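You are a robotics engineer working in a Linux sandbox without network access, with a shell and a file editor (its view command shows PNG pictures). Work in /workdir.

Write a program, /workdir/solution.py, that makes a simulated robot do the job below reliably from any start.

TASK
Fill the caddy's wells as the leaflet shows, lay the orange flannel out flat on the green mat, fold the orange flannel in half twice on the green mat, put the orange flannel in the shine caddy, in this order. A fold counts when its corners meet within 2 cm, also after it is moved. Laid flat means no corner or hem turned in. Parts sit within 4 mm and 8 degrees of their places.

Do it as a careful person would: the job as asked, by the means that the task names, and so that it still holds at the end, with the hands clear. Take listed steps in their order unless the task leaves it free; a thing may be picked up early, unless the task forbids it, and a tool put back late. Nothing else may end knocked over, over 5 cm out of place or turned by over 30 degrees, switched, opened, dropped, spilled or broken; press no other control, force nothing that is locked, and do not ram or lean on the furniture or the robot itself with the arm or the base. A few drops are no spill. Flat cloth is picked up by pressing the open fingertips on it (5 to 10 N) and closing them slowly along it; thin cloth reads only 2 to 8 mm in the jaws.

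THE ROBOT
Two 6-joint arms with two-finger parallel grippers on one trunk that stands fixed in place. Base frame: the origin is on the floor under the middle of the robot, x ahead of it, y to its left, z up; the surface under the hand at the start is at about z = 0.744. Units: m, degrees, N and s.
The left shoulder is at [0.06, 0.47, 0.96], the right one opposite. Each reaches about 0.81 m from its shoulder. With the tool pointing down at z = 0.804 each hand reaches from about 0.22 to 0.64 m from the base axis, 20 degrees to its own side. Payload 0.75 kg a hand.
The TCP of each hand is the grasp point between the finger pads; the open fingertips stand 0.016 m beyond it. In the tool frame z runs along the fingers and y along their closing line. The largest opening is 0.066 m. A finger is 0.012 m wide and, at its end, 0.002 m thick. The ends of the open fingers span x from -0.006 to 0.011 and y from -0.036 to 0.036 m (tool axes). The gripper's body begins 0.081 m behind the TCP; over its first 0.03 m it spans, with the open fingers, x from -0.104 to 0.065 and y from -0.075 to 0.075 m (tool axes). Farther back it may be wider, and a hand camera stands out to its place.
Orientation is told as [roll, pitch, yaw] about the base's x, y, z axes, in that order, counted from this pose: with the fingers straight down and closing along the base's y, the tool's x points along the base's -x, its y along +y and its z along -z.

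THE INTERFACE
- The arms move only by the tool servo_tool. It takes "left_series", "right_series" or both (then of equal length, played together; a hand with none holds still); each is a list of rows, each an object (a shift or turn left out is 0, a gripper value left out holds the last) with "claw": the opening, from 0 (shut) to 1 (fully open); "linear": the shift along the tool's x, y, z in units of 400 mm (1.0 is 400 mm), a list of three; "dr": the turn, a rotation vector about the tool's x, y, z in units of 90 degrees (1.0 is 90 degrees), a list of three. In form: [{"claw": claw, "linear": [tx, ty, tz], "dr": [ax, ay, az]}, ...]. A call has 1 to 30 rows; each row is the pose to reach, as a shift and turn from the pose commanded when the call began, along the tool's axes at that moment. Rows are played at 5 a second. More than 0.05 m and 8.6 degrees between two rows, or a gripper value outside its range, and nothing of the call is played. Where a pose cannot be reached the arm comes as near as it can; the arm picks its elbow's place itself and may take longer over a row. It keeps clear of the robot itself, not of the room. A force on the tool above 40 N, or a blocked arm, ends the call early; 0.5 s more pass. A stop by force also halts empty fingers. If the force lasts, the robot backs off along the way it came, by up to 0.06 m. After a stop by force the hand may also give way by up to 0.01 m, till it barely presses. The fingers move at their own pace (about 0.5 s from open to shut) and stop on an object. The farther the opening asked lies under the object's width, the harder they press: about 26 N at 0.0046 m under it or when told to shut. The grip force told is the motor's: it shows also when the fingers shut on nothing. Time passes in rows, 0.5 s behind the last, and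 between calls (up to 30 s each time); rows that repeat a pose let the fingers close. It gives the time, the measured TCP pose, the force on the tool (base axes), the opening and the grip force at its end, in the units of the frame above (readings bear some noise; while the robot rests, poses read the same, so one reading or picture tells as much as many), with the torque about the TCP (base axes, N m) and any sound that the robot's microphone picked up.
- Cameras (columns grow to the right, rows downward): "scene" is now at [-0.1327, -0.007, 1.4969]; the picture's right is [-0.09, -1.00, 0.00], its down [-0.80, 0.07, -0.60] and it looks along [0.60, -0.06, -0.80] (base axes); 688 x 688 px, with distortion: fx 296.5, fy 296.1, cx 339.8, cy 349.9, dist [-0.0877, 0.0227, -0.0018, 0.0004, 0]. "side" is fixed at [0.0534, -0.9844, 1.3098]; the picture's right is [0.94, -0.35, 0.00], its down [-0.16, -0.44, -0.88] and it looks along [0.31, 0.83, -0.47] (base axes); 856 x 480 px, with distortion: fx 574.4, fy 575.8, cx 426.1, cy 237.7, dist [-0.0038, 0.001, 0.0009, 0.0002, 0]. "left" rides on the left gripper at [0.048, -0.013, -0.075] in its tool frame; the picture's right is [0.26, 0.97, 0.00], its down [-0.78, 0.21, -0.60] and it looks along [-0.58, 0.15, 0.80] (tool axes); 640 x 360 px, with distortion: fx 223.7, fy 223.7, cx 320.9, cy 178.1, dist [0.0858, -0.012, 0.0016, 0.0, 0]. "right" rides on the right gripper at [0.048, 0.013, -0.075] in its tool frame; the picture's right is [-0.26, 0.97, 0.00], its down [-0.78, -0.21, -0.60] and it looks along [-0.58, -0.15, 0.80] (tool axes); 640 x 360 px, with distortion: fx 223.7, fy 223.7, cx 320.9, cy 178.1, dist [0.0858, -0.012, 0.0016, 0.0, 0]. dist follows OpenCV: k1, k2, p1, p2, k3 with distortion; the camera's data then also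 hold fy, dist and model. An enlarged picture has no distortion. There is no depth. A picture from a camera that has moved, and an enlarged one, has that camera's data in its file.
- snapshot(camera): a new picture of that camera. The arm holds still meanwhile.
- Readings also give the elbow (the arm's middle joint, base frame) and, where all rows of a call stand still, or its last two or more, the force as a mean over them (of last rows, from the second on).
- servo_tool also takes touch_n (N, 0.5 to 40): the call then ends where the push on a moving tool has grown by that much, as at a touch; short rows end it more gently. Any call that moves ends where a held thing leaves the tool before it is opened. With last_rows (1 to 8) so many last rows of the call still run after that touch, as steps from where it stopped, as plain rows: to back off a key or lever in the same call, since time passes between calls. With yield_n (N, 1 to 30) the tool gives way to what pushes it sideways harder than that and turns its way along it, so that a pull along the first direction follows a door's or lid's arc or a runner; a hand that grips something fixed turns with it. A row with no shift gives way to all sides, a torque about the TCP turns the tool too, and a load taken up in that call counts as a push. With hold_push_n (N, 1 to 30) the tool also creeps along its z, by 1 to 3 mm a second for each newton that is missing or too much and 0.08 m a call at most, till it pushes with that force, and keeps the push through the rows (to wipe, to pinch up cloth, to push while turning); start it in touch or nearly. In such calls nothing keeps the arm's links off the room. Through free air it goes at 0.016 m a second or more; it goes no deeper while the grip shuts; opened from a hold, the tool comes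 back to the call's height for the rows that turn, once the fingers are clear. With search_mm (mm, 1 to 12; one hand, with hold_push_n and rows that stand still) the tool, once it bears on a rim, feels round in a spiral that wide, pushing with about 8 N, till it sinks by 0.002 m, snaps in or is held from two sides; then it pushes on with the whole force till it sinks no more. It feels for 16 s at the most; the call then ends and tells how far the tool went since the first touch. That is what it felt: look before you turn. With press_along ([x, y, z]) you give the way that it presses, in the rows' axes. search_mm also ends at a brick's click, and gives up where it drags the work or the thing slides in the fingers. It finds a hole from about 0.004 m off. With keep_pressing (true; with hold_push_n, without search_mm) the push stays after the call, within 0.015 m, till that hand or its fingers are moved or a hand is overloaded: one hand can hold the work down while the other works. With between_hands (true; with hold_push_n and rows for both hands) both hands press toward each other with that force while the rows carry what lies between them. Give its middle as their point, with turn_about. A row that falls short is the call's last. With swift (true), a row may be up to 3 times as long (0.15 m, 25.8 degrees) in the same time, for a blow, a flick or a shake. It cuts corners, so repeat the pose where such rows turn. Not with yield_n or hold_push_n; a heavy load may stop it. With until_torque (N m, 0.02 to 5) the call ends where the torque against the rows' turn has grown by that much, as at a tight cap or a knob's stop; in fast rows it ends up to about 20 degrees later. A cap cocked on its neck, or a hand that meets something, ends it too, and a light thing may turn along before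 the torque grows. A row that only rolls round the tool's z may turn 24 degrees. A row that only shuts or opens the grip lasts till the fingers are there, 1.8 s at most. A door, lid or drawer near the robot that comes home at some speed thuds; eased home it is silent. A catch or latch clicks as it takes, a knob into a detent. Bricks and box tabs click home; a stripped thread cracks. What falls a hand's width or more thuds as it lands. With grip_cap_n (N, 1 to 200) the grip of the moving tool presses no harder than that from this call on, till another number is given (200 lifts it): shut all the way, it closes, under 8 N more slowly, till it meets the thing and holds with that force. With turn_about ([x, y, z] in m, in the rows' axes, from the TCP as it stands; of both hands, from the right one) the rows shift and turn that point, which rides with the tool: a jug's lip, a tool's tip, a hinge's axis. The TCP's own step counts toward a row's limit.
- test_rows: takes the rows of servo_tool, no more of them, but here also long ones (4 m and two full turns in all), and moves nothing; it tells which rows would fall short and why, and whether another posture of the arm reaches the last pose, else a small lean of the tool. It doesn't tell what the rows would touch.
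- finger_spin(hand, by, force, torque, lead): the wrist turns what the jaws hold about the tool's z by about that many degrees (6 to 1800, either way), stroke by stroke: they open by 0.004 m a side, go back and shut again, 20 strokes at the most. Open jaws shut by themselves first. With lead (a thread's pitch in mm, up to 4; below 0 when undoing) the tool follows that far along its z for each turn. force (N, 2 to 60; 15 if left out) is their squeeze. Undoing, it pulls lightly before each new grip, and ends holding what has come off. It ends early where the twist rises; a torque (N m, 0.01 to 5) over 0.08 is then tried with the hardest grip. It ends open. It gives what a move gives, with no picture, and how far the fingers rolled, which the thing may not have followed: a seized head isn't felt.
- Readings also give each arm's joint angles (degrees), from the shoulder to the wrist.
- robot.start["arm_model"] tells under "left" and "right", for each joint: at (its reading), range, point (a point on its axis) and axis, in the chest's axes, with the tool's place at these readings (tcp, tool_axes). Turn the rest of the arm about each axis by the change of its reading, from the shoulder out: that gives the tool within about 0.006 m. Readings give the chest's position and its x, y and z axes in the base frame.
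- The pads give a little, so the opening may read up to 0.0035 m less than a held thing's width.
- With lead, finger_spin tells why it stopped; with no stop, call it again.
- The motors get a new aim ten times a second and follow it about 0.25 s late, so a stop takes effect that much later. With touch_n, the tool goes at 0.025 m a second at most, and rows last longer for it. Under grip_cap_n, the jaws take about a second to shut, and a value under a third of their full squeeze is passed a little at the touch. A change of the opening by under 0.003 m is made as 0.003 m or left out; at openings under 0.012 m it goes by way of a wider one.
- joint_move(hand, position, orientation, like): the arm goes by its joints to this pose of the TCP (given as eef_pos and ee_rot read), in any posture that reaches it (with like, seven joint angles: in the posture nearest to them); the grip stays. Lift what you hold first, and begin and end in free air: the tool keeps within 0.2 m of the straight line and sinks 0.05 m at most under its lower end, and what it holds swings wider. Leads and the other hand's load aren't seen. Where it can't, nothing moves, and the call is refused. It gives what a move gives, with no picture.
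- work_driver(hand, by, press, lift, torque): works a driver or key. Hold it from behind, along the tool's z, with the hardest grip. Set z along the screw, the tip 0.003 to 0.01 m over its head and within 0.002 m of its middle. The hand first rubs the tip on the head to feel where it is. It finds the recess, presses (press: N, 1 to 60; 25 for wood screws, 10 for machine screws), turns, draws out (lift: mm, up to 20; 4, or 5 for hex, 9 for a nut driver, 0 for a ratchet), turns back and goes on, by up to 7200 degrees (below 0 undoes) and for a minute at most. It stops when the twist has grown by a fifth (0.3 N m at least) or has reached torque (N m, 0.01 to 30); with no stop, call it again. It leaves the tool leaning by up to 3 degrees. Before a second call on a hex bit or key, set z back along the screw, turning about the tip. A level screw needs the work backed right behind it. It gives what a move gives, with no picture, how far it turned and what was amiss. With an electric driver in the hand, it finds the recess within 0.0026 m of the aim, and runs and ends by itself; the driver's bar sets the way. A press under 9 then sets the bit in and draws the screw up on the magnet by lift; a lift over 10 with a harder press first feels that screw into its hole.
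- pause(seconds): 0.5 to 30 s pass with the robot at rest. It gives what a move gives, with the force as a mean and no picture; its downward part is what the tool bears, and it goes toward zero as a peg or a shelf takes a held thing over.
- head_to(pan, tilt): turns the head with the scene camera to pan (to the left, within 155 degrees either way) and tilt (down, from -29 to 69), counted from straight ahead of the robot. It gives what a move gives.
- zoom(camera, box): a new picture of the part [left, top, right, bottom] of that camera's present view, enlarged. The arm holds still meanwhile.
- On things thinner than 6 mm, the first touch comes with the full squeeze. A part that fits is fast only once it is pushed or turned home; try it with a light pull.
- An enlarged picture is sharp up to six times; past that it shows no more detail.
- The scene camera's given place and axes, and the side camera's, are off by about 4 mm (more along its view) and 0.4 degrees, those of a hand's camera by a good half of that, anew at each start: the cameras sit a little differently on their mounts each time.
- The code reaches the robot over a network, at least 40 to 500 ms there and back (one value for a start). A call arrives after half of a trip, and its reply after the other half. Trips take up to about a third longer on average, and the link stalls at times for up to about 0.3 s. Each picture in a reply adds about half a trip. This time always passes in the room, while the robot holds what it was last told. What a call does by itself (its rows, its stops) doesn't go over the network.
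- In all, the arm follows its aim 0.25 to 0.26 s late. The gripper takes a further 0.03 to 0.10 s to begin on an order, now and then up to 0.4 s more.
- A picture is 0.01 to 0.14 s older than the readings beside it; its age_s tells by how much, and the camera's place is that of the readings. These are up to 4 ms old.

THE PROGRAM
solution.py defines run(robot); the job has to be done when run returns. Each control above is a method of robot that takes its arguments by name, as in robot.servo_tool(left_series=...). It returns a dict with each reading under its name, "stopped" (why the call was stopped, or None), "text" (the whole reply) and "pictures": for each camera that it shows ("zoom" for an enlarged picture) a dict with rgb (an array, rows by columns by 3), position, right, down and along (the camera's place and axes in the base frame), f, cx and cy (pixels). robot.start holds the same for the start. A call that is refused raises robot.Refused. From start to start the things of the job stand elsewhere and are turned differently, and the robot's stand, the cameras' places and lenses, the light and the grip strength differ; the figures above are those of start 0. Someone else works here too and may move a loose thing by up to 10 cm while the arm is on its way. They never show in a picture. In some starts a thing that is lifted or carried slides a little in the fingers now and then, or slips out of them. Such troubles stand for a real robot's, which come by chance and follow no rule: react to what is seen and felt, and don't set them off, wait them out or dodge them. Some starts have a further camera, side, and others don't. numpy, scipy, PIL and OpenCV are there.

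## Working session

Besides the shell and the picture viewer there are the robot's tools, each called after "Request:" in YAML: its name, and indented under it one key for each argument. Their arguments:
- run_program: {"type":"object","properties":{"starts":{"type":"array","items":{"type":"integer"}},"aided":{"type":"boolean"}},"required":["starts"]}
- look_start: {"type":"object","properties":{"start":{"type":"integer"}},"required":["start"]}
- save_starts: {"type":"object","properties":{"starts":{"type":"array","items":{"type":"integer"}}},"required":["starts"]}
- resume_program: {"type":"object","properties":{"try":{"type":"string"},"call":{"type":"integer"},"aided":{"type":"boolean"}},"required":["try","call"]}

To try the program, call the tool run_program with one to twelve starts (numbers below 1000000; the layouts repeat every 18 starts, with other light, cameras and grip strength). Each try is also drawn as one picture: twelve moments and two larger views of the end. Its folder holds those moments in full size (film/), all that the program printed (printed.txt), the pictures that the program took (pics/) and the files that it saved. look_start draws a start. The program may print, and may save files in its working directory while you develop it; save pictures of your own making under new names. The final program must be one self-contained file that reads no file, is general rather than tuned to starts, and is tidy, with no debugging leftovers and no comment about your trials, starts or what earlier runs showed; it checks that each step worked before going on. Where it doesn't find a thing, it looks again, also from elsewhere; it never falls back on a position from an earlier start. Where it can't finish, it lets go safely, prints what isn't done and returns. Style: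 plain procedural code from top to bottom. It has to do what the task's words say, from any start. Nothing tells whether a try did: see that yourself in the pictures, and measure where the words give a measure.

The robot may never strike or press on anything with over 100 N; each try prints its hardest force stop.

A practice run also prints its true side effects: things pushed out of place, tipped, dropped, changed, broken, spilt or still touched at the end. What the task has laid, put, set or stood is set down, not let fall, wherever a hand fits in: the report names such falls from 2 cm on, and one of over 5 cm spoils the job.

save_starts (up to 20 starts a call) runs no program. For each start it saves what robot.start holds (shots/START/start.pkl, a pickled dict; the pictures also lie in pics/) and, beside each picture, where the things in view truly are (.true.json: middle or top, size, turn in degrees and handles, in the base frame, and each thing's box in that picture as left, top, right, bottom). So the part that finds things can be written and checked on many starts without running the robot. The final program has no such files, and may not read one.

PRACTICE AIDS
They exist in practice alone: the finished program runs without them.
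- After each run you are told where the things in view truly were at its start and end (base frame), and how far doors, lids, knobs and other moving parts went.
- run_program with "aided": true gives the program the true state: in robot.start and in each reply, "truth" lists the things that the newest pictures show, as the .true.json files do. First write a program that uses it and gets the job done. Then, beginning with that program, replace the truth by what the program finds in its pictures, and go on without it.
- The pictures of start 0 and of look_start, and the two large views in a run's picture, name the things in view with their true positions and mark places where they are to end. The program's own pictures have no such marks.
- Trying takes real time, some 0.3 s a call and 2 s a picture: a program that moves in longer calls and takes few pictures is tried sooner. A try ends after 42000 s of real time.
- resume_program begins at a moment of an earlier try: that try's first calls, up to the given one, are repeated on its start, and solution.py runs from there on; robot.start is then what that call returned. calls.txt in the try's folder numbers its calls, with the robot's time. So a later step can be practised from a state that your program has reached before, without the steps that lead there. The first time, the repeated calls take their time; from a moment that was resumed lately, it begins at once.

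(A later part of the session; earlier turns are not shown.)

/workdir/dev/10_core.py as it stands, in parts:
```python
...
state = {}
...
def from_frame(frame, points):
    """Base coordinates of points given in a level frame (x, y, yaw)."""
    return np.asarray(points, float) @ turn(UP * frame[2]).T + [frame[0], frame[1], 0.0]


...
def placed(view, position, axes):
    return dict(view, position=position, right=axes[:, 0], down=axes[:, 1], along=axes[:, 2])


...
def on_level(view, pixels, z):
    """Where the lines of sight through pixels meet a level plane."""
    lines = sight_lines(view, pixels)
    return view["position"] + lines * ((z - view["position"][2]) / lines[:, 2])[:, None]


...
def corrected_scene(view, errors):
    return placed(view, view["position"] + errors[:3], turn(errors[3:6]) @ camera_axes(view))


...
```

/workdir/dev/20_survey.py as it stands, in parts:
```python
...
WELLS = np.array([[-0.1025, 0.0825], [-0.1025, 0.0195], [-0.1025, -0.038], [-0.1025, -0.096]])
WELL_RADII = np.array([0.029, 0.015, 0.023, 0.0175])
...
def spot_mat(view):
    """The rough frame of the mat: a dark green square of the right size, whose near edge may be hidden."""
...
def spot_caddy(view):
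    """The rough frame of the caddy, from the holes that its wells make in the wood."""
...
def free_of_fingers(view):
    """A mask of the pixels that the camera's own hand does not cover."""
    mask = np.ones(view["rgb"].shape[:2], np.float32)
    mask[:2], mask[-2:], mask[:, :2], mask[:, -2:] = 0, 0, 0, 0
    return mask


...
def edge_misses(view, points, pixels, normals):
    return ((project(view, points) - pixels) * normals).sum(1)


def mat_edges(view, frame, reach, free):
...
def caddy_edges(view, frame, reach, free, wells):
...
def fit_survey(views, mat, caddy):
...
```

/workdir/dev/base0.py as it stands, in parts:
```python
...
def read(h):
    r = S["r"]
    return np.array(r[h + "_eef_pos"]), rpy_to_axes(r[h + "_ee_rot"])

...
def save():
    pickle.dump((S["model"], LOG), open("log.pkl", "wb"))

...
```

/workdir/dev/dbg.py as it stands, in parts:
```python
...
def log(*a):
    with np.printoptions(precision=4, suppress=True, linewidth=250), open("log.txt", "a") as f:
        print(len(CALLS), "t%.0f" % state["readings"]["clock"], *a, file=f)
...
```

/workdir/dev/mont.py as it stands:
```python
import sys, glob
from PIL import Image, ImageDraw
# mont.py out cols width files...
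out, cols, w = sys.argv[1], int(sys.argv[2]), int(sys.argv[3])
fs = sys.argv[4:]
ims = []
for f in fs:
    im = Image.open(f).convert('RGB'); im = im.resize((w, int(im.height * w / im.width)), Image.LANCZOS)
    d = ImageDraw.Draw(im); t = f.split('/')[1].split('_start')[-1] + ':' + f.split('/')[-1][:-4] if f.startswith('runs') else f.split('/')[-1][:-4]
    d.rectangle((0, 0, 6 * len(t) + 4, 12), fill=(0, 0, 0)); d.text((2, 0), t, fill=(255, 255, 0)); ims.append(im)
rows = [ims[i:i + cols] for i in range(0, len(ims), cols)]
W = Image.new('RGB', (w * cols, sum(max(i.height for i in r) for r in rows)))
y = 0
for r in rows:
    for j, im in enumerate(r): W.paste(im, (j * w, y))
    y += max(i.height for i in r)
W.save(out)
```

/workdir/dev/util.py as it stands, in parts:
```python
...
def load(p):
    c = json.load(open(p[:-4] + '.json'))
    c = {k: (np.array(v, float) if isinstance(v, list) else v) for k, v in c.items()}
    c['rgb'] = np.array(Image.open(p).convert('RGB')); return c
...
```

Request:
run_program:
  starts: [4,10,14,18,23,34]
  aided: true

```text
start 4: the program ran to its end; ended at 92 s after 74 calls; force stops 0; side effects: none; picture: runs/005_start4/film.png
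truly, at the start (base frame, m): wax tin middle [0.343, 0.172, 0.753], turned 34.0 degrees; dauber middle [0.35, 0.304, 0.779], turned 171.0 degrees; cream jar middle [0.47, 0.357, 0.764], turned -118.0 degrees; edge dye bottle middle [0.453, 0.155, 0.777], turned -59.0 degrees; orange flannel middle [0.635, 0.192, 0.757], its own corners [[0.657, 0.172, 0.741], [0.649, 0.104, 0.758], [0.65, 0.091, 0.761], [0.579, 0.271, 0.741]], 29% lying open; green mat top [0.495, -0.135, 0.744], turned -90.0 degrees; caddy top [0.525, -0.46, 0.746], turned -90.0 degrees; steel shank middle [0.43, 0.473, 0.76], turned 0.0 degrees
truly, at the end (base frame, m): wax tin middle [0.343, 0.172, 0.753], turned 34.0 degrees; dauber middle [0.35, 0.304, 0.779], turned 171.0 degrees; cream jar middle [0.47, 0.357, 0.764], turned -118.0 degrees; edge dye bottle middle [0.453, 0.155, 0.777], turned -59.0 degrees; orange flannel middle [0.635, 0.192, 0.757], its own corners [[0.657, 0.172, 0.741], [0.649, 0.104, 0.758], [0.65, 0.091, 0.761], [0.579, 0.271, 0.741]], 29% lying open; green mat top [0.495, -0.135, 0.744], turned -90.0 degrees; caddy top [0.525, -0.46, 0.746], turned -90.0 degrees; dark heel lift middle [0.394, 0.623, 0.761], turned 0.0 degrees; rubber top piece middle [0.394, 0.535, 0.762], turned 0.0 degrees; steel shank middle [0.43, 0.473, 0.76], turned 0.0 degrees; dark heel lift middle [0.494, 0.623, 0.761], turned 0.0 degrees; leather sole middle [0.495, 0.723, 0.768], turned 0.0 degrees; parts board middle [0.495, 0.615, 0.756], turned -90.0 degrees; cork filler middle [0.497, 0.536, 0.76], turned 0.0 degrees; shine caddy middle [0.485, -0.46, 0.756], turned -90.0 degrees; heel dowel middle [0.523, 0.475, 0.769], turned 0.0 degrees

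start 10: the program ran to its end; ended at 88 s after 74 calls; force stops 0; side effects: none; picture: runs/005_start10/film.png
truly, at the start (base frame, m): wax tin middle [0.362, 0.267, 0.753], turned 124.0 degrees; dauber middle [0.502, 0.32, 0.779], turned -89.0 degrees; cream jar middle [0.381, 0.115, 0.764], turned -20.0 degrees; edge dye bottle middle [0.475, 0.092, 0.777], turned 46.0 degrees; orange flannel middle [0.651, 0.185, 0.758], its own corners [[0.677, 0.177, 0.741], [0.64, 0.088, 0.741], [0.698, 0.104, 0.75], [0.555, 0.264, 0.742]], 30% lying open; green mat top [0.495, -0.135, 0.744], turned -90.0 degrees; caddy top [0.525, -0.46, 0.746], turned -90.0 degrees; steel shank middle [0.43, 0.473, 0.76], turned 0.0 degrees; heel dowel middle [0.523, 0.475, 0.769], turned 0.0 degrees; shine caddy middle [0.485, -0.46, 0.756], turned -90.0 degrees; heel dowel middle [0.568, 0.475, 0.769], turned 0.0 degrees; rubber top piece middle [0.394, 0.535, 0.762], turned 0.0 degrees; cork filler middle [0.497, 0.536, 0.76], turned 0.0 degrees; leaflet middle [0.784, -0.215, 0.873], turned -86.0 degrees
truly, at the end (base frame, m): wax tin middle [0.362, 0.267, 0.753], turned 124.0 degrees; dauber middle [0.502, 0.32, 0.779], turned -89.0 degrees; cream jar middle [0.381, 0.115, 0.764], turned -20.0 degrees; edge dye bottle middle [0.475, 0.092, 0.777], turned 46.0 degrees; orange flannel middle [0.651, 0.185, 0.758], its own corners [[0.677, 0.177, 0.741], [0.64, 0.088, 0.741], [0.698, 0.104, 0.75], [0.555, 0.264, 0.742]], 30% lying open; green mat top [0.495, -0.135, 0.744], turned -90.0 degrees; caddy top [0.525, -0.46, 0.746], turned -90.0 degrees; dark heel lift middle [0.394, 0.623, 0.761], turned 0.0 degrees; rubber top piece middle [0.394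, 0.535, 0.762], turned 0.0 degrees; steel shank middle [0.43, 0.473, 0.76], turned 0.0 degrees; dark heel lift middle [0.494, 0.623, 0.761], turned 0.0 degrees; leather sole middle [0.495, 0.723, 0.768], turned 0.0 degrees; cork filler middle [0.497, 0.536, 0.76], turned 0.0 degrees; parts board middle [0.495, 0.615, 0.756], turned -90.0 degrees; shine caddy middle [0.485, -0.46, 0.756], turned -90.0 degrees; heel dowel middle [0.523, 0.475, 0.769], turned 0.0 degrees

start 14: the program ran to its end; ended at 89 s after 74 calls; force stops 0; side effects: none; picture: runs/005_start14/film.png
truly, at the start (base frame, m): wax tin middle [0.238, 0.553, 0.753], turned 164.0 degrees; dauber middle [0.225, 0.315, 0.779], turned -136.0 degrees; cream jar middle [0.325, 0.525, 0.764], turned -42.0 degrees; edge dye bottle middle [0.285, 0.388, 0.777], turned -92.0 degrees; orange flannel middle [0.476, 0.44, 0.755], its own corners [[0.515, 0.427, 0.741], [0.477, 0.344, 0.741], [0.482, 0.336, 0.743], [0.403, 0.479, 0.742]], 37% lying open; green mat top [0.345, 0.065, 0.744], turned -90.0 degrees; caddy top [0.375, -0.26, 0.746], turned -90.0 degrees; shine caddy middle [0.335, -0.26, 0.756], turned -90.0 degrees; leaflet middle [0.627, -0.01, 0.873], turned -94.0 degrees; heel dowel middle [0.372, 0.675, 0.769], turned 0.0 degrees; heel dowel middle [0.417, 0.675, 0.769], turned 0.0 degrees; steel shank middle [0.28, 0.673, 0.76], turned 0.0 degrees; cork filler middle [0.347, 0.736, 0.76], turned 0.0 degrees
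truly, at the end (base frame, m): wax tin middle [0.238, 0.553, 0.753], turned 164.0 degrees; dauber middle [0.225, 0.315, 0.779], turned -136.0 degrees; cream jar middle [0.325, 0.525, 0.764], turned -42.0 degrees; edge dye bottle middle [0.285, 0.388, 0.777], turned -92.0 degrees; orange flannel middle [0.476, 0.44, 0.755], its own corners [[0.515, 0.427, 0.741], [0.477, 0.344, 0.741], [0.482, 0.336, 0.743], [0.403, 0.479, 0.742]], 37% lying open; green mat top [0.345, 0.065, 0.744], turned -90.0 degrees; caddy top [0.375, -0.26, 0.746], turned -90.0 degrees; steel shank middle [0.28, 0.673, 0.76], turned 0.0 degrees; heel dowel middle [0.372, 0.675, 0.769], turned 0.0 degrees; rubber top piece middle [0.244, 0.735, 0.762], turned 0.0 degrees; heel dowel middle [0.417, 0.675, 0.769], turned 0.0 degrees; cork filler middle [0.347, 0.736, 0.76], turned 0.0 degrees; toe half middle [0.378, -0.698, 0.761], turned 0.0 degrees; toe plate middle [0.441, 0.735, 0.761], turned 0.0 degrees; toe half middle [0.378, -0.782, 0.761], turned 0.0 degrees; dark heel lift middle [0.244, 0.823, 0.761], turned 0.0 degrees

start 18: the program ran to its end; ended at 108 s after 74 calls; force stops 0; side effects: none; picture: runs/005_start18/film.png
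truly, at the start (base frame, m): wax tin middle [0.269, 0.388, 0.753], turned 8.0 degrees; dauber middle [0.312, 0.091, 0.779], turned -24.0 degrees; cream jar middle [0.444, 0.328, 0.764], turned 154.0 degrees; edge dye bottle middle [0.325, 0.207, 0.777], turned -17.0 degrees; orange flannel middle [0.436, 0.156, 0.757], its own corners [[0.471, 0.136, 0.741], [0.437, 0.058, 0.741], [0.481, 0.072, 0.742], [0.361, 0.2, 0.741]], 32% lying open; green mat top [0.395, -0.135, 0.744], turned -90.0 degrees; caddy top [0.425, -0.46, 0.746], turned -90.0 degrees; leaflet middle [0.681, -0.256, 0.873], turned -93.0 degrees; steel shank middle [0.33, 0.473, 0.76], turned 0.0 degrees; shine caddy middle [0.385, -0.46, 0.756], turned -90.0 degrees; heel dowel middle [0.423, 0.475, 0.769], turned 0.0 degrees; heel dowel middle [0.468, 0.475, 0.769], turned 0.0 degrees
truly, at the end (base frame, m): wax tin middle [0.269, 0.388, 0.753], turned 8.0 degrees; dauber middle [0.312, 0.091, 0.779], turned -24.0 degrees; cream jar middle [0.444, 0.328, 0.764], turned 154.0 degrees; edge dye bottle middle [0.325, 0.207, 0.777], turned -17.0 degrees; orange flannel middle [0.436, 0.156, 0.757], its own corners [[0.471, 0.136, 0.741], [0.437, 0.058, 0.741], [0.481, 0.072, 0.742], [0.361, 0.2, 0.741]], 32% lying open; green mat top [0.395, -0.135, 0.744], turned -90.0 degrees; caddy top [0.425, -0.46, 0.746], turned -90.0 degrees; dark heel lift middle [0.294, 0.623, 0.761], turned 0.0 degrees; rubber top piece middle [0.294, 0.535, 0.762], turned 0.0 degrees; dark heel lift middle [0.394, 0.623, 0.761], turned 0.0 degrees; cork filler middle [0.397, 0.536, 0.76], turned 0.0 degrees; leather sole middle [0.395, 0.723, 0.768], turned 0.0 degrees; parts board middle [0.395, 0.615, 0.756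], turned -90.0 degrees; steel shank middle [0.33, 0.473, 0.76], turned 0.0 degrees; heel dowel middle [0.423, 0.475, 0.769], turned 0.0 degrees; shine caddy middle [0.385, -0.46, 0.756], turned -90.0 degrees

start 23: the program ran to its end; ended at 101 s after 73 calls; force stops 0; side effects: none; picture: runs/005_start23/film.png
truly, at the start (base frame, m): wax tin middle [0.352, 0.513, 0.753], turned 90.0 degrees; dauber middle [0.337, 0.302, 0.779], turned -141.0 degrees; cream jar middle [0.345, 0.402, 0.764], turned -33.0 degrees; edge dye bottle middle [0.435, 0.313, 0.777], turned 137.0 degrees; orange flannel middle [0.593, 0.403, 0.756], its own corners [[0.616, 0.38, 0.741], [0.583, 0.298, 0.741], [0.624, 0.305, 0.742], [0.514, 0.458, 0.741]], 32% lying open; green mat top [0.445, 0.065, 0.744], turned -90.0 degrees; caddy top [0.475, -0.26, 0.746], turned -90.0 degrees; shine caddy middle [0.435, -0.26, 0.756], turned -90.0 degrees; steel shank middle [0.38, 0.673, 0.76], turned 0.0 degrees; heel dowel middle [0.473, 0.675, 0.769], turned 0.0 degrees; heel dowel middle [0.518, 0.675, 0.769], turned 0.0 degrees; rubber top piece middle [0.344, 0.735, 0.762], turned 0.0 degrees
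truly, at the end (base frame, m): wax tin middle [0.352, 0.513, 0.753], turned 90.0 degrees; dauber middle [0.337, 0.302, 0.779], turned -141.0 degrees; cream jar middle [0.345, 0.402, 0.764], turned -33.0 degrees; edge dye bottle middle [0.435, 0.313, 0.777], turned 137.0 degrees; orange flannel middle [0.593, 0.403, 0.756], its own corners [[0.616, 0.38, 0.741], [0.583, 0.298, 0.741], [0.624, 0.305, 0.742], [0.514, 0.458, 0.741]], 32% lying open; green mat top [0.445, 0.065, 0.744], turned -90.0 degrees; caddy top [0.475, -0.26, 0.746], turned -90.0 degrees; steel shank middle [0.38, 0.673, 0.76], turned 0.0 degrees; rubber top piece middle [0.344, 0.735, 0.762], turned 0.0 degrees; heel dowel middle [0.473, 0.675, 0.769], turned 0.0 degrees; cork filler middle [0.447, 0.736, 0.76], turned 0.0 degrees; dark heel lift middle [0.344, 0.823, 0.761], turned 0.0 degrees; toe half middle [0.478, -0.698, 0.761], turned 0.0 degrees; heel dowel middle [0.518, 0.675, 0.769], turned 0.0 degrees; toe half middle [0.477, -0.782, 0.761], turned 0.0 degrees; dark heel lift middle [0.444, 0.823, 0.761], turned 0.0 degrees

start 34: the program ran to its end; ended at 86 s after 73 calls; force stops 0; side effects: none; picture: runs/005_start34/film.png
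truly, at the start (base frame, m): wax tin middle [0.326, 0.432, 0.753], turned -46.0 degrees; dauber middle [0.463, 0.463, 0.779], turned -102.0 degrees; cream jar middle [0.451, 0.294, 0.764], turned 157.0 degrees; edge dye bottle middle [0.341, 0.328, 0.777], turned 33.0 degrees; orange flannel middle [0.623, 0.375, 0.757], its own corners [[0.663, 0.368, 0.741], [0.658, 0.281, 0.741], [0.696, 0.303, 0.743], [0.518, 0.397, 0.741]], 30% lying open; green mat top [0.495, 0.015, 0.744], turned -90.0 degrees; caddy top [0.525, -0.31, 0.746], turned -90.0 degrees; steel shank middle [0.43, 0.623, 0.76], turned 0.0 degrees; shine caddy middle [0.485, -0.31, 0.756], turned -90.0 degrees; heel dowel middle [0.523, 0.625, 0.769], turned 0.0 degrees
truly, at the end (base frame, m): wax tin middle [0.326, 0.432, 0.753], turned -46.0 degrees; dauber middle [0.463, 0.463, 0.779], turned -102.0 degrees; cream jar middle [0.451, 0.294, 0.764], turned 157.0 degrees; edge dye bottle middle [0.341, 0.328, 0.777], turned 33.0 degrees; orange flannel middle [0.623, 0.375, 0.757], its own corners [[0.663, 0.368, 0.741], [0.658, 0.281, 0.741], [0.696, 0.303, 0.743], [0.518, 0.397, 0.741]], 30% lying open; green mat top [0.495, 0.015, 0.744], turned -90.0 degrees; caddy top [0.525, -0.31, 0.746], turned -90.0 degrees; rubber top piece middle [0.394, 0.685, 0.762], turned 0.0 degrees; steel shank middle [0.43, 0.623, 0.76], turned 0.0 degrees; dark heel lift middle [0.394, 0.773, 0.761], turned 0.0 degrees; cork filler middle [0.497, 0.686, 0.76], turned 0.0 degrees; heel dowel middle [0.523, 0.625, 0.769], turned 0.0 degrees; dark heel lift middle [0.494, 0.773, 0.761], turned 0.0 degrees; parts board middle [0.495, 0.765, 0.756], turned -90.0 degrees; heel dowel middle [0.568, 0.625, 0.769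], turned 0.0 degrees; toe half middle [0.528, -0.748, 0.761], turned 0.0 degrees
```

```bash
cd /workdir; grep -h STOP runs/005*/log.txt; head -24 runs/005_start4/log.txt | cut -c1-110; d=runs/005_start4; python3 dev/mont.py pics/a.png 3 640 $(ls $d/pics/*_right.png | tail -n 4) $(ls $d/pics/*zoom.png | tail -n 2)
```

```text
3 t7  left [0.2806 0.624  1.0572] miss [-0.6 -0.9 -2.8] [-0.2 -0.  -0.4] F [5.1, 3.5, 2.9] w 0.066 0.2
3 t7  right [ 0.2807 -0.6219  1.0584] miss [-0.5  3.  -1.6] [0.1 0.2 0.8] F [6.0, -3.1, 3.1] w 0.066 0.0
9 t14  left [0.5219 0.1639 0.92  ] miss [-3.1 -1.1 -0. ] [ 0.1  0.1 -0. ] F [11.6, -6.8, 1.4] w 0.066 0.0
11 t16  left [0.3844 0.1832 0.9299] miss [-0.6 -1.8 -0.1] [-0.1  0.1  0.2] F [7.3, -6.3, -0.7] w 0.066 0.0
13 t19  left [0.4736 0.0367 0.8915] miss [-0.7  0.   1.5] [-0.1 -0.1  0. ] F [-8.1, 9.1, 0.1] w 0.066 0.1
15 t21  left [0.4338 0.022  0.9037] miss [ 0.8 -1.4  3.7] [-0.3 -0.2  0.2] F [-0.7, 1.8, -2.9] w 0.066 0.0
17 t22   settle left [0.4326 0.0228 0.9   ] miss [-0.4 -0.6  0. ] [-0.2  0.   0.3] F [10.7, -13.3, 0.5] w 0.06
18 t23   settle left [0.4327 0.0236 0.8991] miss [-0.3  0.2 -0.9] [ 0.  -0.1 -0.3] F [-1.5, 1.8, -0.1] w 0.066
19 t24   settle left [0.4332 0.0232 0.9016] miss [ 0.2 -0.2  1.6] [ 0.1 -0.1 -0.3] F [-10.7, 13.4, -1.9] w 0.0
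20 t24   settle left [0.4327 0.023  0.9015] miss [-0.3 -0.4  1.5] [0.1 0.1 0.1] F [5.0, -3.5, 0.8] w 0.066 0.0
21 t26   reset left [0.4321 0.0227 0.8977] miss [-0.9 -0.7 -2.3] [-0.1  0.3  0.2] F [12.0, -13.9, 0.6] w 0.066
22 t27  left [0.2941 0.0152 0.911 ] miss [-0.9  0.2  1. ] [ 0.1  0.2 -0.2] F [5.2, -7.9, -1.8] w 0.066 0.0
24 t29  left [ 0.425  -0.0671  0.9224] miss [ 1.1 -1.   2.4] [-0.3 -0.2  0.2] F [-9.7, 13.4, -2.0] w 0.066 0.1
26 t31  left [ 0.3187 -0.0492  0.9458] miss [-0.7  3.5 -4.2] [0.7 0.2 0.1] F [7.9, -12.9, -0.5] w 0.066 0.0
28 t34  left [ 0.3826 -0.1162  0.8952] miss [2.4 0.  5.2] [-0.6 -0.3 -0. ] F [-7.7, 14.0, -0.6] w 0.066 0.0
30 t36  left [ 0.383  -0.1167  0.8951] miss [ 2.8 -0.5  5.1] [-0.7 -0.4  0.1] F [-6.9, 12.7, 0.8] w 0.066 0.1
32 t38  left [ 0.3833 -0.1172  0.8955] miss [ 3.1 -1.   5.5] [-0.8 -0.4  0.1] F [-7.6, 14.2, -0.4] w 0.0439 0.
34 t39  left [ 0.3834 -0.1174  0.8954] miss [ 3.2 -1.2  5.4] [-0.8 -0.4  0.1] F [-5.5, 11.8, 0.0] w 0.0224 0.1
36 t40  left [ 0.3835 -0.1177  0.8955] miss [ 3.3 -1.5  5.5] [-0.9 -0.5  0.1] F [-1.7, 3.0, 1.6] w 0.0 22.1
43 t54  right [ 0.3934 -0.5153  0.8882] miss [-1.6 -0.3 -1.8] [0.2 0.7 0.2] F [0.4, -1.1, 3.5] w 0.066 0.1
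45 t58  right [ 0.5462 -0.5426  0.9096] miss [ 1.2  2.4 -0.4] [-0.  -0.2 -0.3] F [-9.0, 1.2, 0.5] w 0.066 0.1
47 t61  right [ 0.3542 -0.2958  0.8903] miss [-0.8 -0.8  0.3] [ 0.1  0.  -0.2] F [7.6, 3.8, -1.4] w 0.066 0.0
49 t63  right [ 0.4939 -0.1342  0.9014] miss [-1.1  0.8  1.4] [ 0.1  0.4 -0.2] F [-9.7, -7.8, -0.9] w 0.066 0.
51 t64   settle right [ 0.4947 -0.1356  0.896 ] miss [-0.3 -0.6 -4. ] [-0.3  0.   0.2] F [0.0, -0.2, 0.9] w 0.
```

View /workdir/pics/a.png

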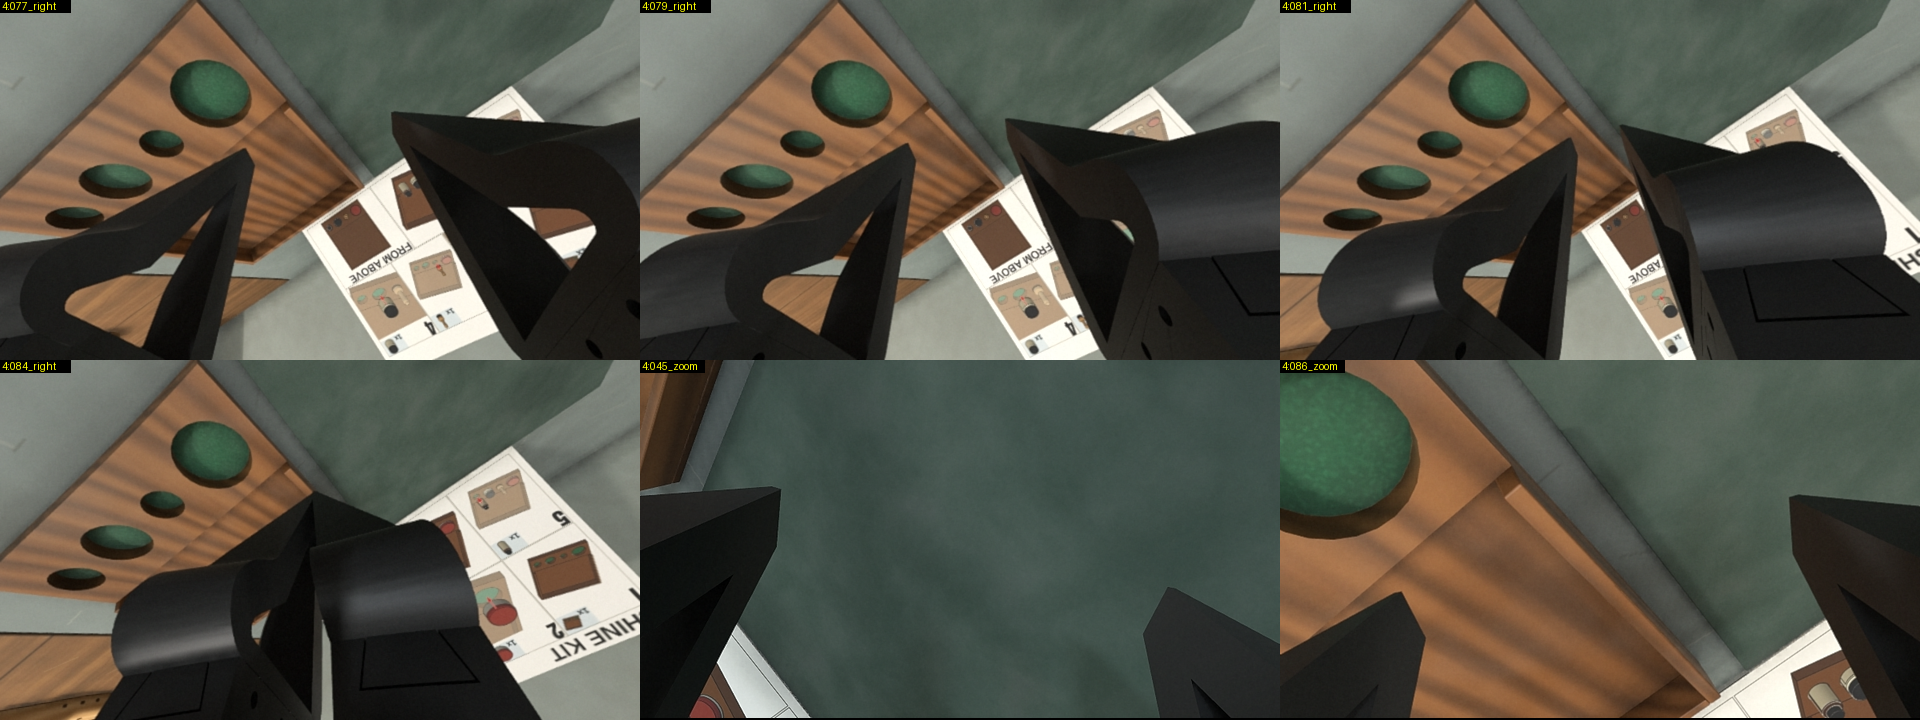

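```bash
cd /workdir; cat > dev/load.py <<'EOF'
import glob, pickle, json, os, sys
for _f in sorted(glob.glob('/workdir/dev/[1-8]0_*.py')): exec(compile(open(_f).read(), _f, 'exec'))
from PIL import Image
np.set_printoptions(precision=4, suppress=True, linewidth=220)
def saveim(p, a): Image.fromarray(np.clip(a, 0, 255).astype(np.uint8)).save(p)
def load_run(run):
    """calls, views (with rgb, 'call', 'file'), state"""
    calls, views, st = pickle.load(open(run + '/log.pkl', 'rb'))
    fs = [f for f in sorted(glob.glob(run + '/pics/*.png'), key=lambda f: int(os.path.basename(f).split('_')[0])) if not os.path.basename(f).startswith('000')]
    out = []
    for (k, v), f in zip(views, fs):
        v = dict(v); v['rgb'] = np.array(Image.open(f).convert('RGB')); v['call'] = k; v['file'] = f; v.pop('colours', None); out.append(v)
    assert len(fs) == len(views), (len(fs), len(views))
    return calls, out, st
def truth_of(start):
    return {t['name']: t for t in json.load(open(f'/workdir/shots/{start % 18}/pics/000_scene.true.json'))['things']}
def num(run): return int(run.rstrip('/').split('start')[-1])
def tool_view(v):
    return placed(v, v['mount'][0], v['mount'][1])
EOF
cat > dev/t8.py <<'EOF'
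exec(open('dev/load.py').read())
calls,views,st=load_run('runs/005_start4')
z=[v for v in views if v.get('hand') and 'dist' not in v]
for v,uv in zip(z,([(140,129),(137,186),(131,126),(528,227),(503,275)],[(510,137),(513,194),(519,134),(121,232),(145,276)])):
    print(v['mount'][0]); print(on_level(tool_view(v),uv,.016))
# finger outline by stereo between openings (right hand, +y finger and -y finger)
r=[v for v in views if v.get('hand')=='right' and 'dist' in v][-4:]
print([calls[v['call']-2][2]['right_grip_width'] for v in r])
for run in sorted(glob.glob('runs/005*')):
    calls,views,st=load_run(run)
    a,b=spot_mat(views[0]),spot_caddy(views[0]); 
    if a is None or b is None: print(run,a,b); continue
    res=fit_survey(views[1:3],a,b)
    print(run[-7:],a-st['mat'],b-st['caddy'],'|',state['mat']-st['mat'],state['caddy']-st['caddy'],state['scene errors'],len(res),np.median(abs(res)).round(2),(abs(res)>1.5).sum())
EOF
python3 dev/t8.py
```

```text
[ 0.0477 -0.0134 -0.0757]
[[ 0.0087 -0.0322  0.016 ]
 [-0.0011 -0.0319  0.016 ]
 [ 0.0088 -0.0336  0.016 ]
 [ 0.0084  0.0334  0.016 ]
 [-0.0018  0.0334  0.016 ]]
[ 0.0475  0.0119 -0.075 ]
[[ 0.0073  0.0313  0.016 ]
 [-0.0025  0.0311  0.016 ]
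 [ 0.0074  0.0327  0.016 ]
 [ 0.0075 -0.0341  0.016 ]
 [-0.0018 -0.034   0.016 ]]
[0.066, 0.0442, 0.0224, 0.0]
start10 [-0.016  0.006  0.   ] [-0.0074  0.0122  0.001 ] | [ 0.0092  0.001  -0.0009] [0.0101 0.0006 0.0011] [-0.     -0.      0.001  -0.0033 -0.0124  0.    ] 357 0.36 18
runs/005_start14 [0.347  0.0675 0.    ] None
start18 [-0.003   0.0035  0.    ] [0.     0.0066 0.0023] | [0.0088 0.0026 0.0002] [0.0086 0.0022 0.0013] [ 0.     -0.     -0.0026  0.0006 -0.0087 -0.    ] 338 0.27 9
start23 [-0.008 -0.005  0.   ] [-0.0055 -0.0048 -0.0032] | [ 0.0012 -0.0077 -0.0027] [ 0.0008 -0.0077 -0.0027] [-0.      0.     -0.007  -0.0008 -0.0078  0.    ] 310 0.37 11
start34 [-0.01   -0.0015  0.    ] [-0.0074  0.0012  0.003 ] | [ 0.0002 -0.0042  0.0014] [ 0.0013 -0.0042  0.0013] [-0.      0.     -0.0005 -0.0009 -0.0056  0.    ] 308 0.32 21
_start4 [-0.013   0.0045  0.    ] [-0.0051  0.0097  0.004 ] | [ 0.006   0.0015 -0.0002] [0.0064 0.001  0.0018] [-0.      0.      0.001  -0.0013 -0.0076  0.    ] 359 0.47 24
```

```bash
cd /workdir; cat > dev/t9.py <<'EOF'
exec(open('dev/load.py').read())
data=[]
for run in sorted(glob.glob('runs/005*')):
    calls,views,st=load_run(run); a=spot_mat(views[0]); b=spot_caddy(views[0]); b=a+[-.01,-.325,0] if b is None else b
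    fit_survey(views[1:3],a,b); M=[]
    for v in views[1:3]:
        seen=corrected_scene(v,state['scene errors']); free=free_of_fingers(v)
        M.append((v,mat_edges(seen,state['mat'],5,free),caddy_edges(seen,state['caddy'],5,free,range(4))))
    data.append((st,M))
def cls(k,P):
    if k==0: return np.select([P[:,0]>.179,P[:,0]<-.179,P[:,1]>.179],[0,1,2],3)
    c=np.select([P[:,0]>.147,P[:,0]<-.147,P[:,1]>.1249,P[:,1]<-.1249],[4,5,6,np.where(P[:,0]>-.06,7,8)],-1)
    return np.where(c<0,9+np.argmin(abs(P[:,1:2]-WELLS[:,1]),1),c)
def model(k,P,g):
    P=P.copy(); c=cls(k,P)
    D=np.array([(1,0,0),(-1,0,0),(0,1,0),(0,-1,0),(1,0,0),(-1,0,0),(0,1,0),(0,-1,0),(0,-1,0)])
    for j in range(9): P[c==j]+=D[j]*g[j]
    for j in range(4):
        m=c==9+j; d=P[m,:2]-WELLS[j]; P[m,:2]+=d/WELL_RADII[j]*g[9+j]+[g[13],g[14+j]]; P[m,2]+=g[18]
    return P
def f(x):
    g=x[:19]; out=[g/.003]
    for i,(st,M) in enumerate(data):
        e=x[19+6*i:25+6*i]; out.append(3*e/np.r_[[.004]*3,[.007]*3])
        for v,*b in M:
            for k,(P,U,N) in enumerate(b): out.append(edge_misses(corrected_scene(v,e),from_frame(st[('mat','caddy')[k]],model(k,P,g)),U,N))
    return np.concatenate(out)
s=least_squares(f,np.zeros(19+6*len(data)),loss='soft_l1',f_scale=.5,x_scale=.003)
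print(np.round(s.x[:19]*1000,1),np.median(abs(s.fun))); print(s.x[19:].reshape(-1,6))
st,M=data[0]; ims=[]
for v,*b in M:
    im=v['rgb'].copy()
    for P,U,N in b:
        for u in U: cv2.circle(im,tuple(int(round(a)) for a in u),1,(255,0,255),-1)
    ims.append(im)
ims.append(load_run('runs/005_start14')[1][2]['rgb'])
saveim('pics/a.png',np.hstack(ims))
EOF
python3 dev/t9.py
```

```text
[-1.2 -0.2 -0.2 -0.5 -1.4 -0.1  0.1 -1.3  1.2 -0.   0.  -0.   0.  -0.2  0.5  0.6  1.1  1.1  2.1] 0.11738618676178553
[[-0.004  -0.0014  0.0043 -0.0028 -0.0058  0.    ]
 [ 0.0046 -0.0001 -0.0083 -0.0014  0.0024 -0.0015]
 [-0.0008 -0.0017  0.0003  0.0002 -0.0003 -0.0014]
 [ 0.0036  0.0038 -0.0043  0.0013 -0.0019  0.0041]
 [ 0.0043  0.0023  0.0027  0.0014  0.0002 -0.    ]
 [-0.0008 -0.0012  0.0034 -0.0014 -0.0019 -0.0004]]
```

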